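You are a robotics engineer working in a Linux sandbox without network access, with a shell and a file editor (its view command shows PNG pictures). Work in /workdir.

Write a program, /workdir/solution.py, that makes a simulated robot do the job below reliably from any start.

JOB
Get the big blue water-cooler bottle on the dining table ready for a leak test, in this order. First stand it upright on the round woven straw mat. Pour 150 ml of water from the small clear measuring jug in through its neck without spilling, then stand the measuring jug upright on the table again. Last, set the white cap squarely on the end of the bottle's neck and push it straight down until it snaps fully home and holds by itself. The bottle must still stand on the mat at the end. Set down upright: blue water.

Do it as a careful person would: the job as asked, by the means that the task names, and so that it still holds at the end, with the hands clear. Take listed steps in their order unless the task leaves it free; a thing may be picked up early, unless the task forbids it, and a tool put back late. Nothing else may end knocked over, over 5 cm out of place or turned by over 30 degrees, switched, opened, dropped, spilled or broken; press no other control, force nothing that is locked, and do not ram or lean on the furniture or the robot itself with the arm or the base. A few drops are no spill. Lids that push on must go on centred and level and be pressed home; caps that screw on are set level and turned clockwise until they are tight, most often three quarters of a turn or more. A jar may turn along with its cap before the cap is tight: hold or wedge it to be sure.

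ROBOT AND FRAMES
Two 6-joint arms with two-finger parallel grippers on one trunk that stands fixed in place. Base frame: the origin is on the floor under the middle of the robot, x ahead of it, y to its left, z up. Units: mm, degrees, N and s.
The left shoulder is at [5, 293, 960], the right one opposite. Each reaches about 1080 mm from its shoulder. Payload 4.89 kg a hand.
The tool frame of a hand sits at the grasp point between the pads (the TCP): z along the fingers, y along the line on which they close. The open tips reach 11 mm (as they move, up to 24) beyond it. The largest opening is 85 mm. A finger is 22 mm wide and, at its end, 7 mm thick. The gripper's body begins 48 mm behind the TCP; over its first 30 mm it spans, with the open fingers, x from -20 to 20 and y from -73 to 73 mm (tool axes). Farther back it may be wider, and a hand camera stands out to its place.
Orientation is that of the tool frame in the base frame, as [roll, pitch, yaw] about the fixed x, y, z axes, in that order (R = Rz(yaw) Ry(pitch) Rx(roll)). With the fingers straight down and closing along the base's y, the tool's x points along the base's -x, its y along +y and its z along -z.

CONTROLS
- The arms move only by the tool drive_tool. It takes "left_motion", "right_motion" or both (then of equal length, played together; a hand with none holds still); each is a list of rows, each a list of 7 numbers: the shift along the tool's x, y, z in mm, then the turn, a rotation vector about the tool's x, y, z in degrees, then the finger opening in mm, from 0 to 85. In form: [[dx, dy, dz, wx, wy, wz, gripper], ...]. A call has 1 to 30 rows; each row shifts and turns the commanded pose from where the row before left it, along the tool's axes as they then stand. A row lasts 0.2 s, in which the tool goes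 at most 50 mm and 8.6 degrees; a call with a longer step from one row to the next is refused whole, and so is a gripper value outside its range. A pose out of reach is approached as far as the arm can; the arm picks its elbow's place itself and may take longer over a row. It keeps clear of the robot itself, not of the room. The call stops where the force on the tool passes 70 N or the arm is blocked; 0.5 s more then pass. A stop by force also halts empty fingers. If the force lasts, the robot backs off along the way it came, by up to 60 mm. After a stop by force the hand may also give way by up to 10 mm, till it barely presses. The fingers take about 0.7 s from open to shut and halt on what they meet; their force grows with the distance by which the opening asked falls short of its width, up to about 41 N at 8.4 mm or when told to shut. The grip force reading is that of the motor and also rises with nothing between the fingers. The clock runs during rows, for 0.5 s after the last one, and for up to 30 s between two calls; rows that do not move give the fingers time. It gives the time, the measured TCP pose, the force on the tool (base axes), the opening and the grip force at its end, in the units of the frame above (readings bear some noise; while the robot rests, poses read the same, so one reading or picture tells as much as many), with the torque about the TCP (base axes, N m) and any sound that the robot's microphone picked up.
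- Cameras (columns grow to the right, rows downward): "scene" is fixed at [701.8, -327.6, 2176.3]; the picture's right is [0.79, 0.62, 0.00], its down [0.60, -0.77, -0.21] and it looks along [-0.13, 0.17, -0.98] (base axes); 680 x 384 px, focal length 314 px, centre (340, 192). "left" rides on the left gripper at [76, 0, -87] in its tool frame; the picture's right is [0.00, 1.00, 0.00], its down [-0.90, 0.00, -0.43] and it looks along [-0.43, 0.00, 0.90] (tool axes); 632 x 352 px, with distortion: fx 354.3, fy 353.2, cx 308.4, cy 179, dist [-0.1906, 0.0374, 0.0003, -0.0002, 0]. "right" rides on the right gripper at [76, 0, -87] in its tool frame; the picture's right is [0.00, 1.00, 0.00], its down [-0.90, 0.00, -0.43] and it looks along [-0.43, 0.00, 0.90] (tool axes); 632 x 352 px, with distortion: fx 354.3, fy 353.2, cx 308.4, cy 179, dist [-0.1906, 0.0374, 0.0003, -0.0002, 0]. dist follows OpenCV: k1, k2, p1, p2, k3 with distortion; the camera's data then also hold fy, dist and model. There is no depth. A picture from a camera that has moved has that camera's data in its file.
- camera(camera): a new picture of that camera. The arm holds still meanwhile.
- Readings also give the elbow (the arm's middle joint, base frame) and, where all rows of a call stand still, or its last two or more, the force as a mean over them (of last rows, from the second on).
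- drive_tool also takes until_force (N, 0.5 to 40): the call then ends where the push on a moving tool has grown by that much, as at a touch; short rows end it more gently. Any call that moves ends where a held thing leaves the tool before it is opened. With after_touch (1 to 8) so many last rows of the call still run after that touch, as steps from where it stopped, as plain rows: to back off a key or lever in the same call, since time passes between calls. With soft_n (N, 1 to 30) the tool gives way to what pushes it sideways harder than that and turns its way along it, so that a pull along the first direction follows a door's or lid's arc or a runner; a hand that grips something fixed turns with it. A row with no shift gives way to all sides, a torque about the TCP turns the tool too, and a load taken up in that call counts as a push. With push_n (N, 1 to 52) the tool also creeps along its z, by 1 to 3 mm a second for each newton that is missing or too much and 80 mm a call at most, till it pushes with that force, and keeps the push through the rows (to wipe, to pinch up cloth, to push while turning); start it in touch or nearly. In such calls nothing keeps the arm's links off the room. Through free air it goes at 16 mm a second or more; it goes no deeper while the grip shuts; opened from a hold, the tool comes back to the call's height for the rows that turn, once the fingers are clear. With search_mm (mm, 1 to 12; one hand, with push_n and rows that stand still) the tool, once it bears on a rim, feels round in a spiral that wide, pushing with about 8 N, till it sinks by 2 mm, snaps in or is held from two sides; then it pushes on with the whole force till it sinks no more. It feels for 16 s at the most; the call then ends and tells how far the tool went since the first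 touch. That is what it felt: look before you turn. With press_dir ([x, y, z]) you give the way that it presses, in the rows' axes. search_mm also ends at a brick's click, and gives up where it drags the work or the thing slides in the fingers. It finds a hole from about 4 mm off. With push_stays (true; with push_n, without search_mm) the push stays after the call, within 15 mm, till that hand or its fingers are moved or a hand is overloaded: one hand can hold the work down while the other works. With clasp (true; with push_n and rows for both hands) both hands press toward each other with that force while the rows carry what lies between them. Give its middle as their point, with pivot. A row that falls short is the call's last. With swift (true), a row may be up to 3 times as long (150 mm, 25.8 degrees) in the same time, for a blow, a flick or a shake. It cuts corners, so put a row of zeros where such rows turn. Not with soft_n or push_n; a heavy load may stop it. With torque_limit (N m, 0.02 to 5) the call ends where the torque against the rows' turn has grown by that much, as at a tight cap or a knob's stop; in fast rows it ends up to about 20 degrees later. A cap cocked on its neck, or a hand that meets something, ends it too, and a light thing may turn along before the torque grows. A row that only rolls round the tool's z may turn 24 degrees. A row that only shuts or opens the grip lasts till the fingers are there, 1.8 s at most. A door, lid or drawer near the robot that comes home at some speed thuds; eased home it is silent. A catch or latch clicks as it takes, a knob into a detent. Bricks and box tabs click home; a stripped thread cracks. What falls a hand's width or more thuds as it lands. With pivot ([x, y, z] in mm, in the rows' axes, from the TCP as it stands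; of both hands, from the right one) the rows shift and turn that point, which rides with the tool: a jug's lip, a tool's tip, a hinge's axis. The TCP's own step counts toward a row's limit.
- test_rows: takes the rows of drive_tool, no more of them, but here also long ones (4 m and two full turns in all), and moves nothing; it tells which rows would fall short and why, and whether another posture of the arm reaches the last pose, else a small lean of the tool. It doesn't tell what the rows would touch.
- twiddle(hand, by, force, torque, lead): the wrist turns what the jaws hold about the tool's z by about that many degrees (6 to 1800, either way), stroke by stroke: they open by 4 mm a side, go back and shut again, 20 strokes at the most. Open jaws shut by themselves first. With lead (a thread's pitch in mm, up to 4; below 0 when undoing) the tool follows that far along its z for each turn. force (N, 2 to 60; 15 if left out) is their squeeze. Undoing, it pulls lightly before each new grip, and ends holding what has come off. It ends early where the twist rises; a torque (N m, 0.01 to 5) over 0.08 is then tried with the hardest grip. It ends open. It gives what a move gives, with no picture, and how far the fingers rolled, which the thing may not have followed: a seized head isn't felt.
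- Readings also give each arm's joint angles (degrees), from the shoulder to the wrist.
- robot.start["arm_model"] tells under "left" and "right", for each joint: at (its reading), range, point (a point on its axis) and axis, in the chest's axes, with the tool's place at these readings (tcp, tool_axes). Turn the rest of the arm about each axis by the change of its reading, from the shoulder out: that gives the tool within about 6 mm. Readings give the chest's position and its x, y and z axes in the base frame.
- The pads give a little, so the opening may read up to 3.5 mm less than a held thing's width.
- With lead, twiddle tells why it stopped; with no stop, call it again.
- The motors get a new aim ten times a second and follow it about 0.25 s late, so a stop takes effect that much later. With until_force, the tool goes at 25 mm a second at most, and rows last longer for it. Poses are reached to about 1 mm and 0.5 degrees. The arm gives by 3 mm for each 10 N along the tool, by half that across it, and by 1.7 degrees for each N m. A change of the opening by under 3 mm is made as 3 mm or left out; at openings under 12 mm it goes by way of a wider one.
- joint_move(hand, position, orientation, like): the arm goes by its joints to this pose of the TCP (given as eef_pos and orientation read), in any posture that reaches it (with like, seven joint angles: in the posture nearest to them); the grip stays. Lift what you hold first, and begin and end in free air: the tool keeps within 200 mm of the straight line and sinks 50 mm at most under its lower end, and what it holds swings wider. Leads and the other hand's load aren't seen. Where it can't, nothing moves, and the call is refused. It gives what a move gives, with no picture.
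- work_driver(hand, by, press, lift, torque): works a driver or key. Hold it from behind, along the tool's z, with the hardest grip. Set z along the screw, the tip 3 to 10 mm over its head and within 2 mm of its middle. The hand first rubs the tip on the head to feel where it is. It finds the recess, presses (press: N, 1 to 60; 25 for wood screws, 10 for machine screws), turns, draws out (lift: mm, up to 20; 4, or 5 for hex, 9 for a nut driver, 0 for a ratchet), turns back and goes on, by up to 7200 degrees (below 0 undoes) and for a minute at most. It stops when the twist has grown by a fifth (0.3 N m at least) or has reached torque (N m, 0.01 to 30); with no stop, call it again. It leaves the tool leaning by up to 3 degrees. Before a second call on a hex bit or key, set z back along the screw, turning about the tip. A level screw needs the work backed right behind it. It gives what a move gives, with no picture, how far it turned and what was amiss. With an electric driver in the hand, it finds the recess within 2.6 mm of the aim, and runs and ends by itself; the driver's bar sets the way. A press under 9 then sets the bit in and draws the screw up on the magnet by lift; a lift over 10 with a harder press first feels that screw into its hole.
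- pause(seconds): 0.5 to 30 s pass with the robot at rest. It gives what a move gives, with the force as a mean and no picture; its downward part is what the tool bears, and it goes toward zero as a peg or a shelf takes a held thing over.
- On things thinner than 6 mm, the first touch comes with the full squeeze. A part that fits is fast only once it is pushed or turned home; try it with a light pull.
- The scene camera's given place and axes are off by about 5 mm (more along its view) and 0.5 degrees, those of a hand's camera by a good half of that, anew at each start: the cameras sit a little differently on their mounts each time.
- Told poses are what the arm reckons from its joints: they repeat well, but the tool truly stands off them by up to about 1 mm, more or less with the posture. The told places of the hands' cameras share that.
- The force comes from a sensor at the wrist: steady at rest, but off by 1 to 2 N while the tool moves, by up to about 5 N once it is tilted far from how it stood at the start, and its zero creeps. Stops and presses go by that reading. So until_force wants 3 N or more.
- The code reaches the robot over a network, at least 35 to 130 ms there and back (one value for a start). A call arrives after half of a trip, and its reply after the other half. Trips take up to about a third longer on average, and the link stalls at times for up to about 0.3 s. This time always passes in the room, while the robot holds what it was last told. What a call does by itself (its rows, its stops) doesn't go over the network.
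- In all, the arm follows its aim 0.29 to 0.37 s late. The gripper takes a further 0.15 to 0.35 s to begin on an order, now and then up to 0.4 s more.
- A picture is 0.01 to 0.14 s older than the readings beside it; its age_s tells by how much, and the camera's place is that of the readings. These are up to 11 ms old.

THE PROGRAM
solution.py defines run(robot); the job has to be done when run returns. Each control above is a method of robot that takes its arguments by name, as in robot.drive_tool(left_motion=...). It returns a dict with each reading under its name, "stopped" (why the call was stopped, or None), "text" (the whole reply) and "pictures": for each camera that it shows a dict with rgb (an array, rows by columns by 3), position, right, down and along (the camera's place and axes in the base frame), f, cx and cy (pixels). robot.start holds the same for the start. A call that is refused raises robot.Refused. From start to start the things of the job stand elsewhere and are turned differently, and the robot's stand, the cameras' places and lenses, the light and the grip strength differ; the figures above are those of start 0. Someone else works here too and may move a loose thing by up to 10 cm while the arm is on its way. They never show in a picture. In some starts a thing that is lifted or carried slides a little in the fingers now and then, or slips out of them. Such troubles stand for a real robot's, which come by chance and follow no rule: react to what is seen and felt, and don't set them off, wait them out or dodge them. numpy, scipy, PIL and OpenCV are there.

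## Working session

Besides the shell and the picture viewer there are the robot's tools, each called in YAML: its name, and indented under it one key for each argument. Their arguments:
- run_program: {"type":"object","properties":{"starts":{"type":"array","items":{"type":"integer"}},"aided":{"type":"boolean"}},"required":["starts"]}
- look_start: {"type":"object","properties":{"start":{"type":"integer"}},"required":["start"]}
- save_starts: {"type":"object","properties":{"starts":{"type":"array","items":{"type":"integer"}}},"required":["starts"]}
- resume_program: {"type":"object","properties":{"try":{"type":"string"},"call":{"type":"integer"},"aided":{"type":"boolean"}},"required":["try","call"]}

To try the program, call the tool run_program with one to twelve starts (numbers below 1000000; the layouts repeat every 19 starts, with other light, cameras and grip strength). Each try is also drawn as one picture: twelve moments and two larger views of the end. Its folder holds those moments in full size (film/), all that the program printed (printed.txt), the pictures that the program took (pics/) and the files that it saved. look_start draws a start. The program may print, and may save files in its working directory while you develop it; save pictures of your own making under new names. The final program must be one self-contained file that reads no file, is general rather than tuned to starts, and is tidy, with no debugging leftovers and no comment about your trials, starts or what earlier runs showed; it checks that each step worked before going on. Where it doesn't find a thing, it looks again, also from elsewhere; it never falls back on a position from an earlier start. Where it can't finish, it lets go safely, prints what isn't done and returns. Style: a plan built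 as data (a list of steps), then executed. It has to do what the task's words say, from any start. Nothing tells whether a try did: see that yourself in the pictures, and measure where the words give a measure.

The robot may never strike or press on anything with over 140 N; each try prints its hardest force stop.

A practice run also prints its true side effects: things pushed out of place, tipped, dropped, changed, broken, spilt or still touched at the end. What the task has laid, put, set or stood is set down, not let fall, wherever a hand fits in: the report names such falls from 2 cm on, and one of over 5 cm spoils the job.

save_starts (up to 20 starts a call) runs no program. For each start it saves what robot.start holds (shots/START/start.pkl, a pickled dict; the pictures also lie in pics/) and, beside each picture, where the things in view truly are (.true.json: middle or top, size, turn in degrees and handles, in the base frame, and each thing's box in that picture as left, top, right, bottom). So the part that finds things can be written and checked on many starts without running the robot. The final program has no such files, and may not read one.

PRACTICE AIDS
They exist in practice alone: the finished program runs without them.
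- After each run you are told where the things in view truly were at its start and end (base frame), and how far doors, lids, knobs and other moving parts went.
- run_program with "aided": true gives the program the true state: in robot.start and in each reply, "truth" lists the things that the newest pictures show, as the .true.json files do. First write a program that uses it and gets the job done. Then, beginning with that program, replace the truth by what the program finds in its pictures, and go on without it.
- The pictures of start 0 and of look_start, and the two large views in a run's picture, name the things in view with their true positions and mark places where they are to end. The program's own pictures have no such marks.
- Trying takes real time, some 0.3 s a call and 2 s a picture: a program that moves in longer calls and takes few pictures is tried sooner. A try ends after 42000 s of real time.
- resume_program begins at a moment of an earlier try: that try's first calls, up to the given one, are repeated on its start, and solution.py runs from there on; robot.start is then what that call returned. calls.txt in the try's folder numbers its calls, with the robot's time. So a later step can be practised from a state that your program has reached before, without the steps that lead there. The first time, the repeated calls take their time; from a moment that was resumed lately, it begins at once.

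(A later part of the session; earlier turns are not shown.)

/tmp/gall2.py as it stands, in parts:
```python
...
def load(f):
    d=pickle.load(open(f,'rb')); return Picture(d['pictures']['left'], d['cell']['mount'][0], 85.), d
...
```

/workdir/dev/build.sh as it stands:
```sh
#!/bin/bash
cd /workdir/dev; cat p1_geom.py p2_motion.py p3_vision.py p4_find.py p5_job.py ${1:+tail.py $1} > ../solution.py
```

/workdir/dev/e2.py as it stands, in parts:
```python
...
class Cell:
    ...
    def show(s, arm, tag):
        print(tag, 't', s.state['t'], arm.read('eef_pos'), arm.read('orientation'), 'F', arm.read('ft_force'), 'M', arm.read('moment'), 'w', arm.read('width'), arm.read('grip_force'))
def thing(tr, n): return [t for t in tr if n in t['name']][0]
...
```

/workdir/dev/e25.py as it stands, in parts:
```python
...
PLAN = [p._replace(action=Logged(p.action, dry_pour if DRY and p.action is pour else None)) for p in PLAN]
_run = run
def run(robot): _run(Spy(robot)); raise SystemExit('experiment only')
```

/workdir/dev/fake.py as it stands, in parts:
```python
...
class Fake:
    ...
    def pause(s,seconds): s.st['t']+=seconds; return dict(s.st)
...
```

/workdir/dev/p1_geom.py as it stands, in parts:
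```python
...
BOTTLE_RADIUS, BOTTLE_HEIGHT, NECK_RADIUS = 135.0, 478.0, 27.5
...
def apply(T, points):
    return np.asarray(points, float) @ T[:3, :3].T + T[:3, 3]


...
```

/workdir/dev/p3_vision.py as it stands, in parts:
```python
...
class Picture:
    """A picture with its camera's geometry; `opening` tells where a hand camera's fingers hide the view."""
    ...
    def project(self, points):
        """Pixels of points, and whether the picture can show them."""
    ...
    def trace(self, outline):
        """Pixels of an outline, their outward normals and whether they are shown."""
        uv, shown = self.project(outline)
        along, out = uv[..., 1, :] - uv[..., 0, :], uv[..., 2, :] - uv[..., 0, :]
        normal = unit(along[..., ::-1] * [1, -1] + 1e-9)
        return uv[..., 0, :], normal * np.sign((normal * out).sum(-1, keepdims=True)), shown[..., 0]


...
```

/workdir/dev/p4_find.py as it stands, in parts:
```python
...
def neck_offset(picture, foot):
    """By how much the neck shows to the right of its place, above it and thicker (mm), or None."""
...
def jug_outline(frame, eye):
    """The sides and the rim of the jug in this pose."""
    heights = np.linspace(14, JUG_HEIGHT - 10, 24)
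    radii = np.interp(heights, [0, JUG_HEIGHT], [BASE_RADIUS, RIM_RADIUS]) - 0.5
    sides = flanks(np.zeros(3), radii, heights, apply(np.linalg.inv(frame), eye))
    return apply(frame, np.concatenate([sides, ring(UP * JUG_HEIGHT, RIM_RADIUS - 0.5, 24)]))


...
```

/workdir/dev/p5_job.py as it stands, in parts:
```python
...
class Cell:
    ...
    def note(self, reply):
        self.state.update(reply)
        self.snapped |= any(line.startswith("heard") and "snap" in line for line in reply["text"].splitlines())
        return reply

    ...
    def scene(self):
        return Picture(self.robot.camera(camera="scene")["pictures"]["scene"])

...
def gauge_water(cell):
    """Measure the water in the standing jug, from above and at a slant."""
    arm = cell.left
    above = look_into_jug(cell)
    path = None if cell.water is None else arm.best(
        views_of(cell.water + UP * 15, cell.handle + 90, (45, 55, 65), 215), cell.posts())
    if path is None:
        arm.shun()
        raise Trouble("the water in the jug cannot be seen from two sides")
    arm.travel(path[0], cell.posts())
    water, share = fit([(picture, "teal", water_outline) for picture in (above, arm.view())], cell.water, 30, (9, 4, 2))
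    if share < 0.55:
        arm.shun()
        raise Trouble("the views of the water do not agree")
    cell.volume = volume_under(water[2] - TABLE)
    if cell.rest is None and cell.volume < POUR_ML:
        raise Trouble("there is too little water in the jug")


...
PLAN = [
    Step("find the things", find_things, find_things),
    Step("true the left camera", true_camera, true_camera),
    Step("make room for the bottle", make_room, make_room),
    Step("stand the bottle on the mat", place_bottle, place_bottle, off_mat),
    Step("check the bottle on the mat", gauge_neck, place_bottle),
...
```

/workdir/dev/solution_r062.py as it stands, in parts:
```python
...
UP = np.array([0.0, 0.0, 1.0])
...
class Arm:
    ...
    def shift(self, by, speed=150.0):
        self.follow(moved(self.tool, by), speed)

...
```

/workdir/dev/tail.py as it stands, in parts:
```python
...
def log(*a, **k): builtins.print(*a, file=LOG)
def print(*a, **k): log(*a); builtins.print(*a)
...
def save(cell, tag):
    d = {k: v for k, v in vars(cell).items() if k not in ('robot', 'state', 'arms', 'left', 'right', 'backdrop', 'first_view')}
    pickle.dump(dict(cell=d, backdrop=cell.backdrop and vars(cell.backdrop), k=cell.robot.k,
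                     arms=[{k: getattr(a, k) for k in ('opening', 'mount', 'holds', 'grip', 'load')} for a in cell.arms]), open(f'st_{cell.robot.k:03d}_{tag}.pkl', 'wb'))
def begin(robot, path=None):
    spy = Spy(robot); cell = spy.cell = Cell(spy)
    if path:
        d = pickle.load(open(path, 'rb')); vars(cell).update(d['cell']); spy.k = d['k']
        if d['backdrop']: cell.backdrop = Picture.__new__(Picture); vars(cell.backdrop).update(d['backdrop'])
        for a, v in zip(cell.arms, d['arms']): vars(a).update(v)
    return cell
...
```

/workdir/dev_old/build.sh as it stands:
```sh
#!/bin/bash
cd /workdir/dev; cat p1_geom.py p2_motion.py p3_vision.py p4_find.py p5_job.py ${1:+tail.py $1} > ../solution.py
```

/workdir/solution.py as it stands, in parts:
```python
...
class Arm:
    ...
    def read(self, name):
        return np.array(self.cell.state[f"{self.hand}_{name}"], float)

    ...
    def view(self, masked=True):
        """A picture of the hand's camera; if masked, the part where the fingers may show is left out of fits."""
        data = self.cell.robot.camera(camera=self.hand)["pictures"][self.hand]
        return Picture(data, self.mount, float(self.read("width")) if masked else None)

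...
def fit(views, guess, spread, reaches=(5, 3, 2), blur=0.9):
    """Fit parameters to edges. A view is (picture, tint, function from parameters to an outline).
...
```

```bash
cd /workdir/dev; python3 - <<'E'
p='p5_job.py'; s=open(p).read()
a='''    water, share = fit([(picture, "teal", water_outline) for picture in (above, arm.view())], cell.water, 30, (9, 4, 2))
    if share < 0.55:
'''
b='''    views = [(picture, "teal", water_outline) for picture in (above, arm.view())]
    water, share = fit(views, cell.water, 30, (9, 4, 2))
    _, slant_share = fit(views[1:], water, 0.001, (2,))
    if share < 0.45 or slant_share < 0.29:
'''
assert s.count(a)==1; open(p,'w').write(s.replace(a,b))
e=open('e25.py').read()
e=e.replace("_run = run\n",'''SKIP = bool(int(open('/workdir/dev/skip.txt').read()))
_tried = []
def first_skipped(p):
    if p.action == press_cap: return p._replace(wanted=lambda cell: _tried.append(1) or not cell.snapped)
    if p.action in (take_cap, bring_cap, seat_cap): return p._replace(wanted=lambda cell: bool(_tried))
    return p
if SKIP: PLAN = [first_skipped(p) for p in PLAN]
_run = run
''')
open('e26.py','w').write(e)
E
echo 1 > dry.txt; echo 1 > skip.txt; ./build.sh e26.py; python3 -m py_compile ../solution.py && echo ok
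```

```text
ok
```

run_program:
  starts: [1036,1031,1033]
  aided: true

```text
start 1036: the program crashed; ended at 238 s after 97 calls; force stops 0; side effects: none; picture: runs/065_start1036/film.png
truly, at the start (base frame, mm): five-gallon water jug middle [668.0, -297.0, 994.0], turned 64.0 degrees; woven place mat middle [541.0, 53.0, 757.0], turned -106.0 degrees; measuring jug middle [812.0, 549.0, 818.0], turned -22.0 degrees; dining table top [650.0, 50.0, 755.0], turned 90.0 degrees
truly, at the end (base frame, mm): five-gallon water jug middle [555.0, 49.0, 998.0], turned 58.0 degrees; woven place mat middle [541.0, 53.0, 757.0], turned -106.0 degrees; measuring jug middle [817.0, 537.0, 818.0], turned -11.0 degrees; dining table top [650.0, 50.0, 755.0], turned 90.0 degrees; water jug cap middle [555.0, 49.0, 1224.0], turned 74.0 degrees
Could not take the jug: the left arm was stopped: stopped in row 9 (left hand): the held thing left the tool; the commanded pose is now the measured one.
About 145 ml have been poured.
Could not press the cap home: the cap does not sit squarely on the neck.
The bottle stands on the mat, filled and capped.
experiment only

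start 1031: the program crashed; ended at 312 s after 128 calls; force stops 0; side effects: none; picture: runs/065_start1031/film.png
truly, at the start (base frame, mm): five-gallon water jug middle [657.0, -197.0, 994.0], turned -18.0 degrees; woven place mat middle [559.0, 181.0, 757.0], turned -142.0 degrees; measuring jug middle [735.0, 410.0, 818.0], turned -5.0 degrees; dining table top [650.0, 50.0, 755.0], turned 90.0 degrees
truly, at the end (base frame, mm): five-gallon water jug middle [550.0, 176.0, 998.0], turned -14.0 degrees; woven place mat middle [559.0, 181.0, 757.0], turned -142.0 degrees; measuring jug middle [722.0, 400.0, 818.0], turned -73.0 degrees; dining table top [650.0, 50.0, 755.0], turned 90.0 degrees; water jug cap middle [550.0, 176.0, 1224.0], turned -52.0 degrees
Could not take the jug: the left arm was stopped: stopped in row 9 (left hand): the held thing left the tool; the commanded pose is now the measured one.
Could not take the jug: the left arm was stopped: stopped in row 9 (left hand): the held thing left the tool; the commanded pose is now the measured one.
About 150 ml have been poured.
Could not press the cap home: the cap does not sit squarely on the neck.
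The bottle stands on the mat, filled and capped.
experiment only

start 1033: the program crashed; ended at 288 s after 117 calls; force stops 0; side effects: none; picture: runs/065_start1033/film.png
truly, at the start (base frame, mm): five-gallon water jug middle [736.0, -382.0, 994.0], turned -92.0 degrees; woven place mat middle [552.0, 26.0, 757.0], turned 155.0 degrees; measuring jug middle [499.0, 394.0, 818.0], turned -127.0 degrees; dining table top [650.0, 50.0, 755.0], turned 90.0 degrees
truly, at the end (base frame, mm): five-gallon water jug middle [562.0, 20.0, 998.0], turned -96.0 degrees; woven place mat middle [552.0, 26.0, 757.0], turned 155.0 degrees; measuring jug middle [514.0, 384.0, 818.0], turned -136.0 degrees; dining table top [650.0, 50.0, 755.0], turned 90.0 degrees; water jug cap middle [562.0, 20.0, 1224.0], turned 76.0 degrees
Could not bring the jug to the neck: the neck is not where it was measured.
About 153 ml have been poured.
Could not press the cap home: the cap does not sit squarely on the neck.
The bottle stands on the mat, filled and capped.
experiment only
```

```bash
cd /workdir; for n in 1036 1031 1033; do echo == $n; cut -c1-230 runs/065_start$n/log.txt | sed -n '/^watch_neck/,/^put_jug/p'; done
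```

```text
== 1036
watch_neck call 35 t 94.7 wall 208 {'bottle': [0.5, -0.6], 'mat': [3.8, -3.0], 'jug': [0.7, -0.6]}
gauge_water call 40 t 107.3 wall 232 {'bottle': [0.5, -0.6], 'mat': [3.8, -3.0], 'jug': [0.6, -0.9]}
    volume 232.6 top view 235.8
       120.8 ['stopped in row 9 (left hand): the held thing left the tool; the commanded pose is now the measured one']
Could not take the jug: the left arm was stopped: stopped in row 9 (left hand): the held thing left the tool; the commanded pose is now the measured one.
gauge_water call 52 t 135.0 wall 374 {'bottle': [0.5, -0.6], 'mat': [3.8, -3.0], 'cap': [0.6, -1.9], 'jug': [0.3, -0.8]}
    volume 224.2 top view 221.2
take_jug call 57 t 150.8 wall 409 {'bottle': [0.5, -0.6], 'mat': [3.8, -3.0], 'cap': [0.6, -1.9]}
      motion (5, 28, 2) (array([-8.2,  6.1,  4.8]), array([-0.5, -0.6, -0. ])) cpu 0.16
bring_jug call 61 t 161.0 wall 476 {'bottle': [0.5, -0.6], 'mat': [3.8, -3.0]}
    slip [0.  3.1 9.2] [-0. -0. -0.]
pour call 61 t 161.0 wall 476 {'bottle': [0.5, -0.6], 'mat': [3.8, -3.0]}
       174.7 ["stopped in row 14 (left hand): the force on the tool changed by as much as was asked; the commanded pose now lies on the row's line, as far along as the tool got"]
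put_jug call 67 t 178.4 wall 588 {'bottle': [0.5, -0.6], 'mat': [3.8, -3.0], 'jug': [169.1, 556.4]}
== 1031
watch_neck call 49 t 136.1 wall 313 {'bottle': [-1.1, 0.1], 'mat': [1.3, -2.1], 'jug': [-0.8, -0.3]}
gauge_water call 53 t 146.9 wall 333 {'bottle': [-1.1, 0.1], 'mat': [1.3, -2.1], 'cap': [-1.1, -0.4], 'jug': [-1.1, 0.1]}
    volume 204.4 top view 212.3
       161.3 ['stopped in row 9 (left hand): the held thing left the tool; the commanded pose is now the measured one']
Could not take the jug: the left arm was stopped: stopped in row 9 (left hand): the held thing left the tool; the commanded pose is now the measured one.
gauge_water call 66 t 178.3 wall 485 {'bottle': [-1.1, 0.1], 'mat': [1.3, -2.1], 'cap': [-1.1, -0.4], 'jug': [-1.8, -0.4]}
    volume 200.5 top view 199.6
       191.1 ['stopped in row 9 (left hand): the held thing left the tool; the commanded pose is now the measured one']
Could not take the jug: the left arm was stopped: stopped in row 9 (left hand): the held thing left the tool; the commanded pose is now the measured one.
gauge_water call 78 t 204.0 wall 636 {'bottle': [-1.1, 0.1], 'mat': [1.3, -2.1], 'cap': [-1.1, -0.4], 'jug': [-0.3, 0.3]}
    volume 201.6 top view 197.2
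take_jug call 83 t 217.2 wall 667 {'bottle': [-1.1, 0.1], 'mat': [1.3, -2.1], 'cap': [-1.1, -0.4]}
      motion (5, 28, 2) (array([-13.4,   6.8,  10.5]), array([-0.6, -1.1, -0. ])) cpu 0.15
bring_jug call 87 t 226.8 wall 731 {'bottle': [-1.1, 0.1], 'mat': [1.3, -2.1]}
    slip [0.  1.  2.6] [0. 0. 0.]
pour call 87 t 226.8 wall 731 {'bottle': [-1.1, 0.1], 'mat': [1.3, -2.1]}
       238.8 ["stopped in row 8 (left hand): the force on the tool changed by as much as was asked; the commanded pose now lies on the row's line, as far along as the tool got"]
       239.9 ["stopped in row 3 (left hand): the force on the tool changed by as much as was asked; the commanded pose now lies on the row's line, as far along as the tool got"]
put_jug call 94 t 243.5 wall 891 {'bottle': [-1.1, 0.1], 'mat': [1.3, -2.1], 'jug': [86.5, 277.6]}
== 1033
watch_neck call 34 t 96.0 wall 209 {'bottle': [1.2, -0.5], 'mat': [2.7, -2.7], 'jug': [2.5, -0.3]}
gauge_water call 39 t 108.3 wall 232 {'bottle': [1.2, -0.5], 'mat': [2.7, -2.7], 'jug': [2.7, -0.2]}
    volume 224.1 top view 222.5
take_jug call 44 t 122.9 wall 274 {'bottle': [1.2, -0.5], 'mat': [2.7, -2.7], 'cap': [2.1, -0.6]}
Could not bring the jug to the neck: the neck is not where it was measured.
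       142.6 ["stopped in row 3 (left hand): the force on the tool changed by as much as was asked; the commanded pose now lies on the row's line, as far along as the tool got"]
       144.8 ["stopped in row 8 (left hand): the force on the tool changed by as much as was asked; the commanded pose now lies on the row's line, as far along as the tool got"]
       145.9 ["stopped in row 3 (left hand): the force on the tool changed by as much as was asked; the commanded pose now lies on the row's line, as far along as the tool got"]
gauge_neck call 61 t 164.5 wall 504 {'bottle': [1.5, -0.2], 'mat': [2.7, -2.7], 'jug': [-10.6, 9.0]}
watch_neck call 63 t 170.0 wall 515 {'bottle': [1.5, -0.2], 'mat': [2.7, -2.7], 'jug': [-10.6, 9.0]}
gauge_water call 68 t 182.4 wall 538 {'bottle': [1.5, -0.2], 'mat': [2.7, -2.7], 'jug': [3.2, 0.3]}
    volume 224.2 top view 221.4
take_jug call 73 t 196.8 wall 567 {'bottle': [1.5, -0.2], 'mat': [2.7, -2.7], 'cap': [2.1, -0.6]}
      motion (5, 28, 2) (array([-1.9,  1.5,  2.6]), array([ 0.1,  0.1, -0. ])) cpu 0.16
bring_jug call 77 t 206.2 wall 629 {'bottle': [1.5, -0.2], 'mat': [2.7, -2.7]}
    slip [-0.1 -0.1 15.4] [ 0. -0. -0.]
pour call 77 t 206.2 wall 629 {'bottle': [1.5, -0.2], 'mat': [2.7, -2.7]}
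       219.4 ["stopped in row 14 (left hand): the force on the tool changed by as much as was asked; the commanded pose now lies on the row's line, as far along as the tool got"]
       220.6 ["stopped in row 3 (left hand): the force on the tool changed by as much as was asked; the commanded pose now lies on the row's line, as far along as the tool got"]
put_jug call 84 t 224.3 wall 765 {'bottle': [1.5, -0.2], 'mat': [2.7, -2.7], 'jug': [-110.1, 438.4]}
```

View /workdir/runs/065_start1031/film.png

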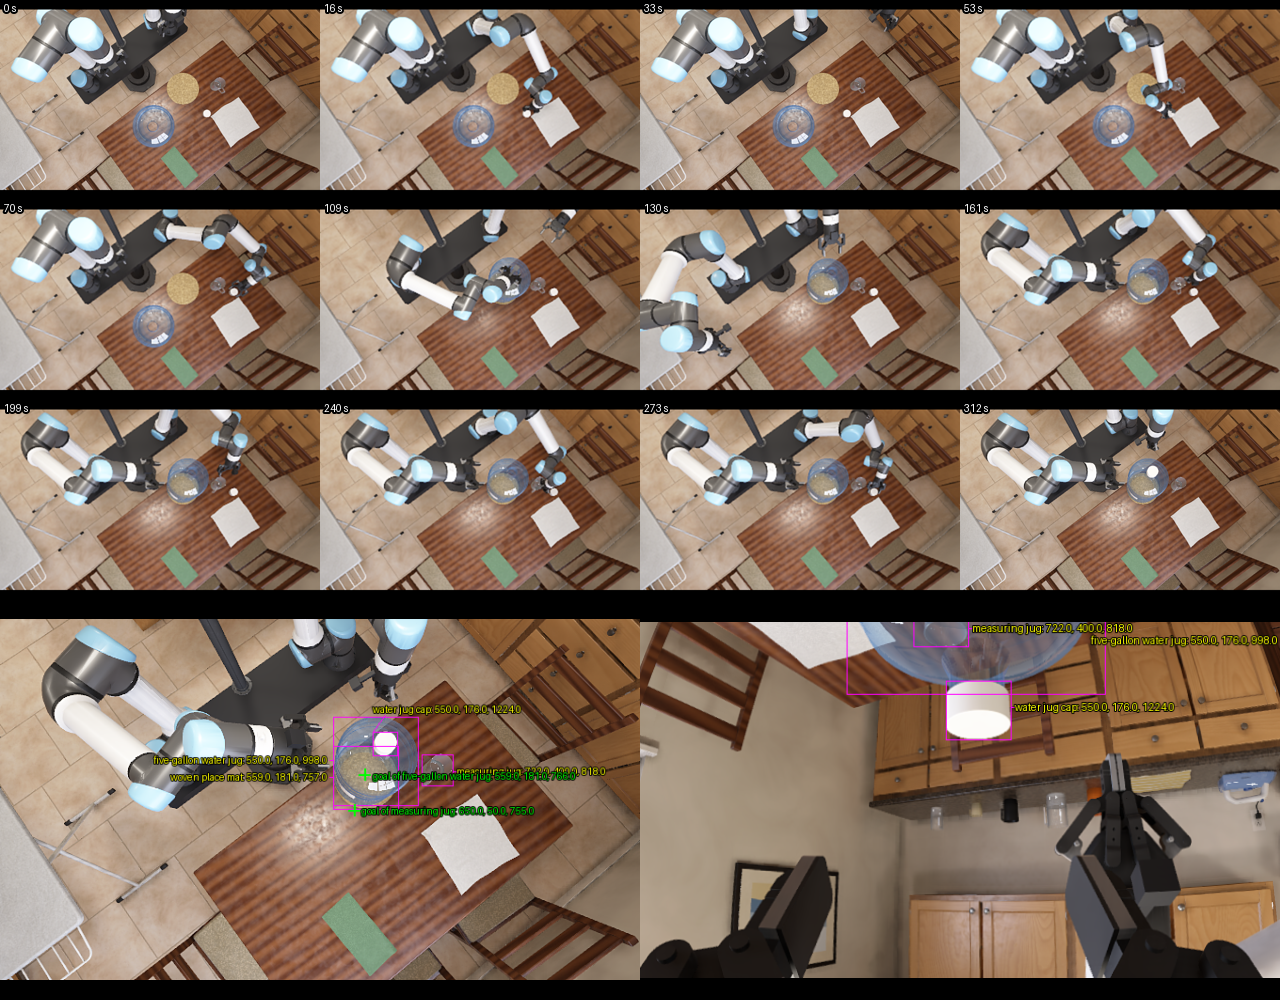

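```bash
cd /workdir; grep -H "left the tool" runs/*/printed.txt | sed 's/runs\///; s/\/printed.txt//; s/the \(left\|right\) arm was stopped: //; s/: the held.*//' ; echo; for r in $(ls runs | cut -c1-3 | sort -u | awk '$1>=20'); do echo -n "$r:$(cat runs/${r}_*/log.txt 2>/dev/null | grep -c '^take_jug') "; done; echo; grep -h "heard" runs/065*/log.txt | cut -c1-150; sed -n 43,50p runs/065_start1036/calls.txt; grep -n "SQUEEZES\b.*=\|^WIDTHS\|^OPENINGS" solution.py
```

```text
008_start0:       107.0 ['stopped in row 8 (left hand)
008_start0:<run_path>.Trouble: stopped in row 8 (left hand)
009_start0:       112.2 ['stopped in row 4 (left hand)
009_start0:stopped in row 4 (left hand)
013_start7:       180.9 ['stopped in row 2 (left hand)
013_start7:<run_path>.Trouble: stopped in row 2 (left hand)
019_start3:       50.0 ['stopped in row 11 (left hand)
019_start3:Could not make room for the bottle: stopped in row 11 (left hand)
022_start29:Could not take the jug: stopped in row 8 (left hand)
022_start32:Could not take the cap: stopped in row 8 (left hand)
022_start33:Could not take the cap: stopped in row 6 (left hand)
024_start119:Could not take the jug: stopped in row 8 (left hand)
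024_start120:Could not take the cap: stopped in row 9 (left hand)
024_start120:Could not take the cap: stopped in row 6 (left hand)
024_start127:Could not make room for the bottle: stopped in row 9 (left hand)
024_start127:Could not make room for the bottle: stopped in row 7 (left hand)
024_start127:Could not make room for the bottle: stopped in row 7 (left hand)
024_start127:Could not make room for the bottle: stopped in row 6 (left hand)
024_start127:Could not make room for the bottle: stopped in row 6 (left hand)
025_start127:up t 55.0 [848.7 198.9 791.4] [179.9 -44.7  30.1] F [1.3 2.1 3.2] w 59.1 g 12.2 stopped in row 2 (left hand)
025_start127:up t 56.8 [848.8 198.6 797.3] [-180.   -44.7   30.1] F [1.  2.2 3.6] w 58.3 g 3.0 stopped in row 2 (left hand)
025_start127:up t 58.4 [848.6 198.7 803.5] [179.9 -44.8  30.1] F [0.8 2.1 3.5] w 57.2 g 5.9 stopped in row 2 (left hand)
025_start127:up t 60.2 [848.7 198.6 809.5] [-180.   -44.8   30.1] F [1.  2.2 4. ] w 54.8 g 0.1 stopped in row 2 (left hand)
028_start116:Could not bring the cap to the neck: stopped in row 8 (left hand)
028_start121:Could not take the jug: stopped in row 10 (left hand)
028_start138:Could not take the jug: stopped in row 8 (left hand)
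037_start135:Could not bring the cap to the neck: stopped in row 12 (left hand)
037_start136:Could not bring the cap to the neck: stopped in row 11 (left hand)
056_start168:Could not take the jug: stopped in row 8 (left hand)
057_start1003:Could not stand the jug on the table: stopped in row 11 (left hand)
057_start1009:Could not bring the cap to the neck: stopped in row 8 (left hand)
059_start1003:<run_path>.Trouble: stopped in row 8 (left hand)
059_start1008:<run_path>.Trouble: stopped in row 8 (left hand)
060_start1000:trouble stopped in row 9 (left hand)
061_start1008:Could not bring the cap to the neck: stopped in row 8 (left hand)
061_start1011:Could not take the cap: stopped in row 8 (left hand)
061_start138:Could not make room for the bottle: stopped in row 13 (left hand)
062_start1036:Could not take the cap: stopped in row 9 (left hand)
065_start1031:Could not take the jug: stopped in row 9 (left hand)
065_start1031:Could not take the jug: stopped in row 9 (left hand)
065_start1036:Could not take the jug: stopped in row 9 (left hand)

020:0 021:6 022:11 023:0 024:11 025:0 026:0 027:0 028:13 029:0 030:0 031:0 032:0 033:0 034:0 035:0 036:0 037:13 038:0 039:0 040:0 041:0 042:0 043:0 044:0 045:0 046:0 047:0 048:0 049:0 050:0 051:0 052:0 053:0 054:0 055:0 056:12 057:0 059:0 060:10 061:12 062:0 065:4 
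       308.6 ['heard: snap']
       284.6 ['heard: snap']
       235.4 ['heard: snap']
43 117.0 s drive_tool
44 118.5 s drive_tool
45 120.8 s drive_tool
46 122.3 s pause
47 123.9 s drive_tool
48 126.0 s drive_tool
49 131.2 s drive_tool
50 131.3 s camera
190:OPENINGS = {"bottle": 85.0, "jug": 36.0, "cap": 80.0}
191:SQUEEZES = {"bottle": 0.0, "jug": 0.0, "cap": 53.0}
192:WIDTHS = {"bottle": (49.0, 60.0), "jug": (1.2, 9.0), "cap": (48.0, 64.0)}
```

```bash
cd /workdir/dev; cat > e27.py <<'E'
import glob
def run(robot):
    if 'scene' not in robot.start.get('pictures', {}):
        robot.start['pictures'] = pickle.load(open(glob.glob('/workdir/runs/065_start1036/v01_scene*')[0], 'rb'))['pictures']
    cell = begin(robot, sorted(glob.glob('/workdir/runs/065_start1036/st_*_gauge_water.pkl'))[0])
    arm = cell.left; arm.opening = 0.0
    show(arm, 'shut'); arm.view(); log(thing(cell.robot.truth, 'measuring'))
    try: arm.shift(UP * 130, 110)
    except Trouble as e: log(e)
    show(arm, 'lifted'); arm.view(); log(thing(cell.robot.truth, 'measuring'))
    cell.note(robot.pause(seconds=1.0)); show(arm, 'later'); cell.scene(); log(thing(cell.robot.truth, 'measuring'))
    raise SystemExit('experiment only')
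E
./build.sh e27.py; python3 - <<'E'
import pickle,glob,numpy as np
from scipy.spatial.transform import Rotation as R
np.set_printoptions(precision=1,suppress=True)
for n in (1036,1031,1033):
    for f in sorted(glob.glob(f'/workdir/runs/065_start{n}/v*_left_take_jug.pkl')):
        d=pickle.load(open(f,'rb')); T=d['cell']['tool'][0]; j=d['cell']['place']['jug']
        print(n,f[-22:],T[:3,3],'z',(T[:3,2]*100).round(),'handle',d['cell']['handle'],'side',np.degrees(np.arctan2(*(T[:3,3]+T[:3,2]*83-j)[1::-1])).round())
E
```

```text
1036 /v17_left_take_jug.pkl [806.9 515.7 931.9] z [   0.   -0. -100.] handle 338.5 side -71.0
1036 /v20_left_take_jug.pkl [811.5 510.9 931.6] z [   0.   -0. -100.] handle 344.5 side -66.0
1031 /v19_left_take_jug.pkl [743.5 441.6 932.1] z [   0.   -0. -100.] handle 354.5 side 44.0
1031 /v22_left_take_jug.pkl [750.3 427.2 932.4] z [  -0.   -0. -100.] handle 328.0 side 17.0
1031 /v25_left_take_jug.pkl [752.2 404.8 931. ] z [   0.    0. -100.] handle 291.5 side -19.0
1033 /v17_left_take_jug.pkl [523.  369.4 932.4] z [   0.   -0. -100.] handle 232.5 side -78.0
1033 /v25_left_take_jug.pkl [534.5 360.  932.2] z [  -0.   -0. -100.] handle 228.5 side -82.0
```

resume_program:
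  try: "065_start1036"
  call: 44
  aided: true

```text
start 1036: the program crashed; ended at 123 s after 5 calls; force stops 0; side effects: something was spilt; picture: runs/066_start1036/film.png
truly, at the start (base frame, mm): five-gallon water jug middle [668.0, -297.0, 994.0], turned 64.0 degrees; woven place mat middle [541.0, 53.0, 757.0], turned -106.0 degrees; measuring jug middle [812.0, 549.0, 818.0], turned -22.0 degrees; dining table top [650.0, 50.0, 755.0], turned 90.0 degrees
truly, at the end (base frame, mm): five-gallon water jug middle [555.0, 49.0, 998.0], turned 58.0 degrees; woven place mat middle [541.0, 53.0, 757.0], turned -106.0 degrees; measuring jug middle [816.0, 549.0, 818.0], turned 1.0 degrees; dining table top [650.0, 50.0, 755.0], turned 90.0 degrees; white napkin middle [1048.0, 350.0, 756.0], its own corners [[1191.0, 180.0, 757.0], [1216.0, 482.0, 756.0], [913.0, 512.0, 758.0], [893.0, 214.0, 755.0]], 100% lying open; water jug cap middle [850.0, 200.0, 771.0], turned 90.0 degrees
experiment only
```

```bash
cd /workdir; cut -c1-330 runs/066_start1036/log.txt; ls runs/066_start1036 runs/066_start1036/pics | tail -20
```

```text
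    shut t 118.5 [806.1 515.4 849. ] [ 179.3   -0.1 -161.9] F [-0.5  1.1  1.6] M [43.  9. -3.] w 3.7 33.8
{'name': 'measuring jug', 'centre': [812.0, 546.0, 818.0], 'size': [133.0, 86.0, 125.0], 'yaw': -19.0, 'tilt': 0, 'foot_top_z': [755.0, 881.0], 'handles': [[867.0, 527.0, 828.0]]}
       120.9 ['stopped in row 9 (left hand): the held thing left the tool; the commanded pose is now the measured one']
the left arm was stopped: stopped in row 9 (left hand): the held thing left the tool; the commanded pose is now the measured one
    lifted t 120.9 [805.9 516.8 957.3] [ 179.8    0.1 -161.8] F [-0.2 -0.7 -0.2] M [11. -2.  0.] w 0.0 31.0
{'name': 'measuring jug', 'centre': [816.0, 549.0, 818.0], 'size': [133.0, 86.0, 125.0], 'yaw': 1.0, 'tilt': 0, 'foot_top_z': [755.0, 880.0], 'handles': [[875.0, 551.0, 827.0]]}
    later t 122.5 [806.  516.9 957.3] [ 179.8    0.1 -161.8] F [-0.3 -0.5 -0.1] M [ 8. -5.  1.] w 0.0 30.6
{'name': 'measuring jug', 'centre': [816.0, 549.0, 818.0], 'size': [133.0, 86.0, 125.0], 'yaw': 1.0, 'tilt': 0, 'foot_top_z': [755.0, 880.0], 'handles': [[875.0, 551.0, 827.0]]}
runs/066_start1036:
calls.txt
film
film.png
log.txt
pics
printed.txt
solution.py
v01_left_.pkl
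v02_left_.pkl
v03_scene_.pkl

runs/066_start1036/pics:
061_left.json
061_left.png
063_left.json
063_left.png
065_scene.json
065_scene.png
```

View /workdir/runs/066_start1036/film.png

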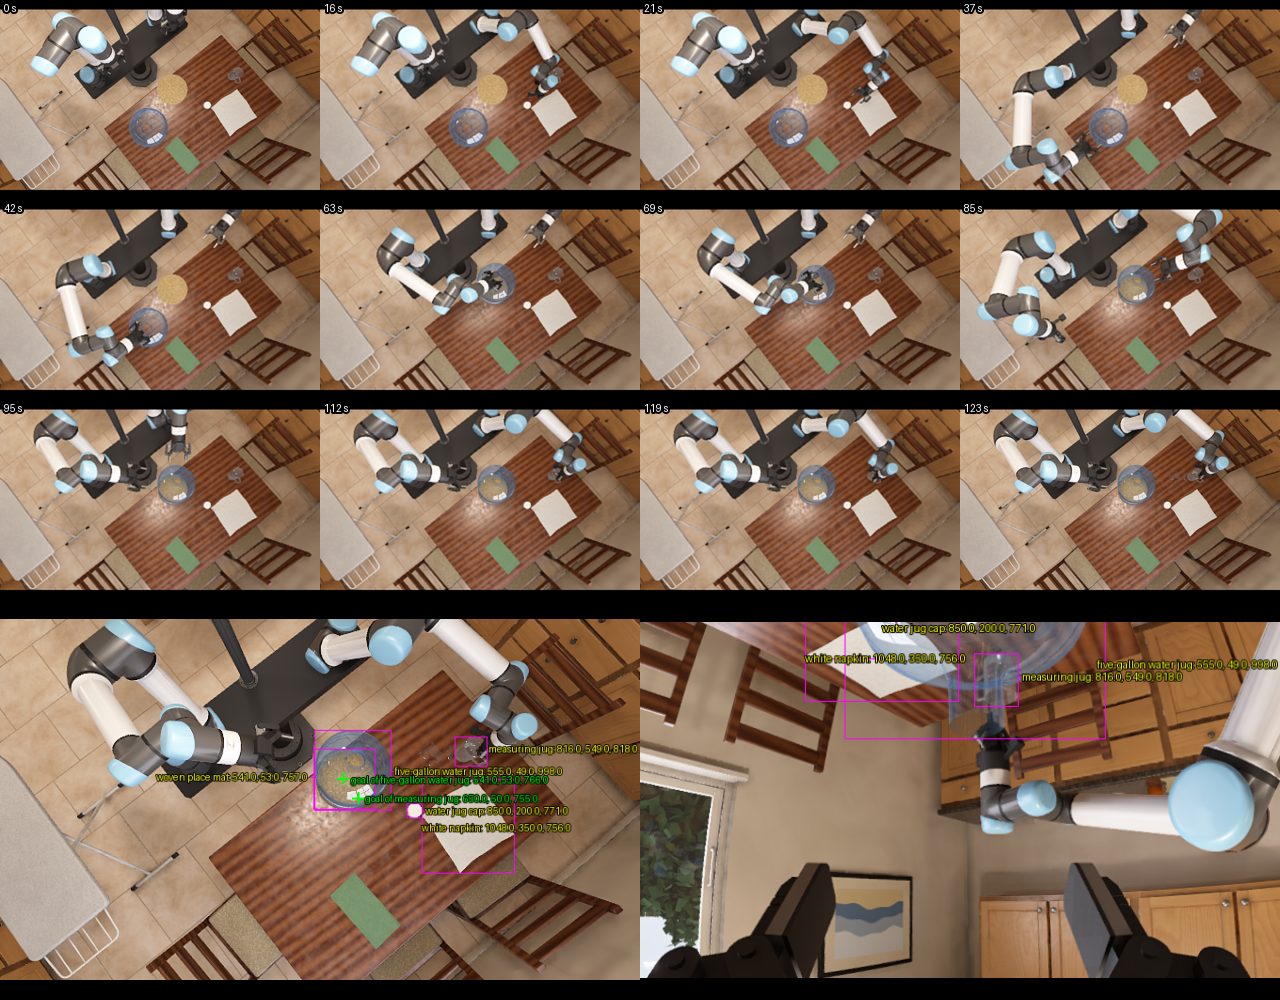

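```bash
cd /workdir; grep -n "def neck_offset" -B28 -A18 dev/p4_find.py | cut -d- -f2- ; cat > /tmp/n1033.py <<'E'
import sys, glob, pickle, numpy as np, os
src=''.join(open('/workdir/dev/'+f).read() for f in ('p1_geom.py','p2_motion.py','p3_vision.py','p4_find.py','p5_job.py'))
exec(src); np.set_printoptions(precision=1,suppress=True)
from PIL import Image
ims=[]
for f in sorted(glob.glob('/workdir/runs/065_start1033/v*_right_*.pkl'))[1:6]:
    d=pickle.load(open(f,'rb')); p=Picture(d['pictures']['right'], d['cell']['mount'][1], 85.); foot=d['cell']['place']['bottle']
    print(f[-28:], d['cell']['mount'][1][:3], neck_offset(p,foot))
    c=p.project(foot+UP*(BOTTLE_HEIGHT-20))[0].astype(int)
    ims.append(cv2.resize(p.rgb.astype(np.uint8)[max(c[1]-60,0):max(c[1]-60,0)+120,c[0]-60:c[0]+60],(252,252),interpolation=cv2.INTER_CUBIC))
top=np.hstack(ims)
a=np.array(Image.open('/workdir/runs/066_start1036/pics/063_left.png').convert('RGB'))[:,:630]; b=np.array(Image.open('/workdir/runs/066_start1036/pics/065_scene.png').convert('RGB'))[90:178,400:558]
b=cv2.resize(b,(630,352),interpolation=cv2.INTER_CUBIC)
Image.fromarray(np.vstack([top,np.hstack([a,b])])).save('/tmp/n1033.png')
E
python3 /tmp/n1033.py
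```

```text
    return outline_of(foot + out * radii + side * BAR_RADIUS + UP * heights, out, side)


def find_handle(picture, foot):
    """The heading of the jug's handle, or None."""
    yaws = np.arange(0, 360, 0.5)
    score = alignment(picture, handle_outline(foot, yaws), 1.2)
    yaw = yaws[score.argmax()]
    rival = score[np.abs(wrap(yaws - yaw)) > 14].max()
    return yaw if score.max() > max(0.2, 1.4 * rival) else None


def neck_outline(foot, eye):
    """The neck's two sides, as seen from near its height."""
    return flanks(foot, NECK_RADIUS, np.linspace(BOTTLE_HEIGHT - 38, BOTTLE_HEIGHT - 6, 16), eye)


def find_neck(pictures, near, reach=20.0):
    """The foot of the bottle whose neck these near-level pictures show, or None."""
    places = spots(near, reach, 1.0, near[2])
    score = np.mean([support(p, neck_outline(places, p.eye), "blue", 0.25) for p in pictures], 0)
    best = np.argmax(score - np.linalg.norm(places - near, axis=1) / (20 * reach))
    views = [(picture, "blue", lambda p, eye=picture.eye, i=i: swollen(neck_outline(at(p, near[2]), eye), p[2 + i]))
             for i, picture in enumerate(pictures)]
    found, share = fit(views, [*places[best, :2]] + [0] * len(views), 3.0, (4, 3, 2))
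    return at(found, near[2]) if score[best] > 0.6 and share > 0.6 and np.abs(found[2:]).max() < 2 else None


179:def neck_offset(picture, foot):
    """By how much the neck shows to the right of its place, above it and thicker (mm), or None."""
    rim = ring(foot + UP * BOTTLE_HEIGHT, NECK_RADIUS, 48)
    far = (rim[:, 0] - foot) @ unit((foot - picture.eye) * [1, 1, 0]) > 10
    outline = np.concatenate([neck_outline(foot, picture.eye), rim[far]])
    shifts = np.array(list(itertools.product(range(-14, 15), repeat=2)), float)
    across = np.array([picture.axes[0], UP])
    score = support(picture, outline + (shifts @ across)[:, None, None], "blue", 0.25)
    offset, share = fit([(picture, "blue", lambda p: swollen(outline, p[2]) + p[:2] @ across)],
                        [*shifts[score.argmax()], 0], np.array([5, 5, 2]), (4, 3, 2))
    return offset if share > 0.7 else None


def true_mount(pictures, caps):
    """The camera's offset on its mount that makes its views of the cap agree, and what misfit is left."""
    rims = []
    for picture, cap in zip(pictures, caps):
        top, _ = fit([(picture, "pale", lambda p: ring(p, CAP_RADIUS, 96))], cap + UP * CAP_HEIGHT, 20)
        rims.append(ring(top, CAP_RADIUS, 24)[:, 0] - picture.eye)
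033/v14_right_watch_neck.pkl [0. 0. 0.] [-2.1 -1.1  0.2]
1033/v18_right_bring_jug.pkl [ 2.1  1.1 -0.3] [-0.1 -0.3  0.2]
1033/v19_right_bring_jug.pkl [ 2.1  1.1 -0.3] [-6.1  0.1  0.1]
033/v22_right_watch_neck.pkl [0. 0. 0.] [-2.6 -1.7  0.3]
1033/v26_right_bring_jug.pkl [ 2.6  1.6 -0.4] [ 0.  -0.   0.3]
```

View /tmp/n1033.png

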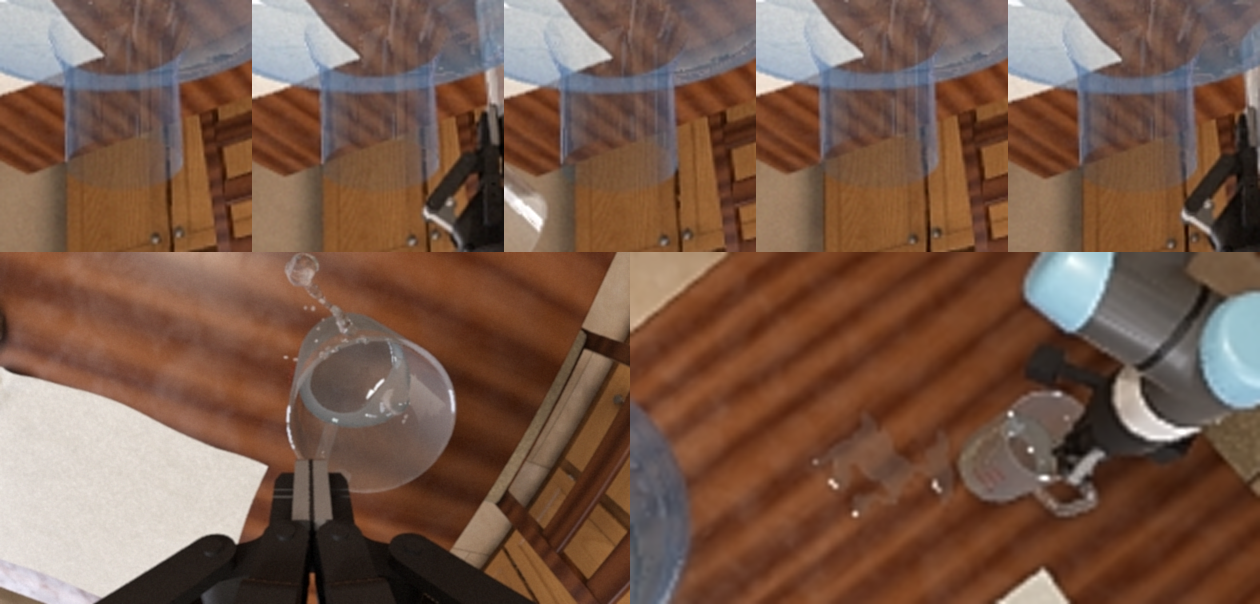

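```bash
cd /workdir; cat > /tmp/n1033b.py <<'E'
import sys, glob, pickle, numpy as np, os
src=''.join(open('/workdir/dev/'+f).read() for f in ('p1_geom.py','p2_motion.py','p3_vision.py','p4_find.py','p5_job.py'))
exec(src); np.set_printoptions(precision=1,suppress=True)
from PIL import Image
ims=[]
for v in ('v18','v19','v26','v27'):
    f=glob.glob(f'/workdir/runs/065_start1033/{v}_right_*.pkl')[0]
    d=pickle.load(open(f,'rb')); p=Picture(d['pictures']['right'], d['cell']['mount'][1], 85.); c=d['cell']
    jug=c['tool'][0]@c['grip'][0]; im=np.ascontiguousarray(p.rgb.astype(np.uint8))
    for u in p.trace(jug_outline(jug,p.eye))[0][::2]: cv2.circle(im,(int(u[0]),int(u[1])),1,(0,255,0),-1)
    ims.append(im[::-1,::-1]); s=d['state']; t=[x for x in d['truth'] if 'measuring' in x['name'] or 'gallon' in x['name']]
    print(v,s['left_ft_force'],s['left_width'],s['left_grip_force'],'jug mid',apply(jug,UP*62),'tilt',np.degrees(np.arccos(jug[2,2])).round(),[(x['centre'],x['tilt']) for x in t])
Image.fromarray(np.vstack([np.hstack(ims[:2]),np.hstack(ims[2:])])).save('/tmp/n1033.png')
E
python3 /tmp/n1033b.py
```

```text
v18 [-0.4, 0.7, -5.1] 2.9 23.1 jug mid [ 565.4  279.8 1074. ] tilt 0.0 [([558.0, 24.0, 998.0], 0), ([568.0, 256.0, 1030.0], 3)]
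v19 [1.5, 1.5, -5.6] 3.3 23.1 jug mid [ 624.1  -28.  1275.6] tilt 52.0 [([563.0, 20.0, 998.0], 0), ([646.0, -65.0, 1254.0], 47)]
v26 [0.3, 0.7, -5.2] 2.9 22.8 jug mid [ 570.1  276.4 1074.1] tilt 0.0 [([562.0, 20.0, 998.0], 0), ([571.0, 253.0, 1070.0], 3)]
v27 [1.6, 2.2, -5.7] 2.9 23.2 jug mid [ 628.1  -30.8 1276.1] tilt 52.0 [([562.0, 20.0, 998.0], 0), ([633.0, -57.0, 1279.0], 54)]
```

View /tmp/n1033.png

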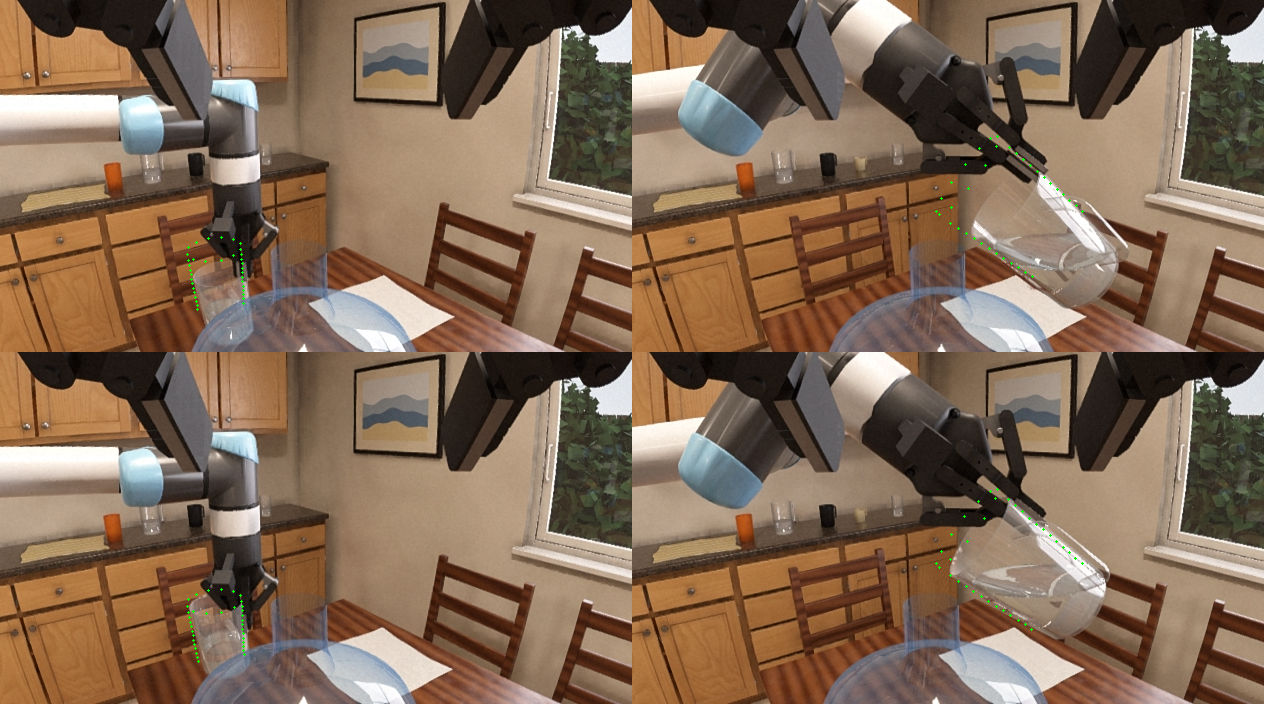

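```bash
cd /workdir; ls runs/*/v*_left_*.pkl | python3 -c "
import sys,pickle,collections
c=collections.Counter()
for f in sys.stdin.read().split():
    if any(t in f for t in ('take_jug','bring_jug','_.pkl','lift','slip','hold')):
        try: d=pickle.load(open(f,'rb'))
        except Exception: continue
        if 'state' in d and 1.2<d['state'].get('left_width',0)<9: c[f.split('/')[1][:3]]+=1
print(c)"; grep -n "def jug_outline" -A12 solution.py; grep -n "^LOADS" -B1 -A6 solution.py; sed -n 20,34p dev/p1_geom.py
```

```text
Counter({'059': 34, '012': 3, '066': 1})
839:def jug_outline(frame, eye):
840-    """The sides and the rim of the jug in this pose."""
841-    heights = np.linspace(14, JUG_HEIGHT - 10, 24)
842-    radii = np.interp(heights, [0, JUG_HEIGHT], [BASE_RADIUS, RIM_RADIUS]) - 0.5
843-    sides = flanks(np.zeros(3), radii, heights, apply(np.linalg.inv(frame), eye))
844-    return apply(frame, np.concatenate([sides, ring(UP * JUG_HEIGHT, RIM_RADIUS - 0.5, 24)]))
845-
846-
847-def squeezed(frame, width):
848-    """The frame of the cap, which gives to this width along its y axis."""
849-    return frame @ np.diag([1, min(width / (2 * CAP_RADIUS), 1), 1, 1])
850-
851-
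184-# Balls that wrap a carried thing: x, y, z from its foot, and radius.
185:LOADS = {"jug": np.array([[0, 0, 45, 45], [0, 0, 20, 52], [0, 0, 100, 52], [-70, 0, 45, 20], [-70, 0, 97, 20]], float),
186-         "cap": np.array([[x, y, 16, 18] for x in (-14, 14) for y in (-14, 14)], float),
187-         "bottle": NO_LOAD}
188-# For each thing: the opening that goes round it, the opening asked for to hold it, and the widths then read.
189-# The thin cap gives in the grip, and would spring out of a hard one.
190-OPENINGS = {"bottle": 85.0, "jug": 36.0, "cap": 80.0}
191-SQUEEZES = {"bottle": 0.0, "jug": 0.0, "cap": 53.0}
TABLE = 755.0
TABLE_MIDDLE, TABLE_REACH = (780.0, 80.0), (400.0, 680.0)
MAT_RADIUS, MAT_HEIGHT = 140.0, 4.0
BOTTLE_RADIUS, BOTTLE_HEIGHT, NECK_RADIUS = 135.0, 478.0, 27.5
BOTTLE_PROFILE = [(129, 0), (133, 20), (133, 316), (131, 333), (127, 349), (119, 363), (106, 375), (89, 380)]
JUG_HEIGHT, JUG_FLOOR, BASE_RADIUS, RIM_RADIUS, BORE_RADIUS, BORE_TAPER = 125.0, 4.0, 40.0, 44.7, 38.5, 0.036
BAR_RADIUS, BAR_HEIGHT = 5.3, 109.0
CAP_RADIUS, CAP_BORE, CAP_HEIGHT = 31.0, 27.5, 32.0


# ---------------------------------------------------------------- geometry

def unit(v):
    v = np.asarray(v, float)
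    return v / np.linalg.norm(v, axis=-1, keepdims=True)
```

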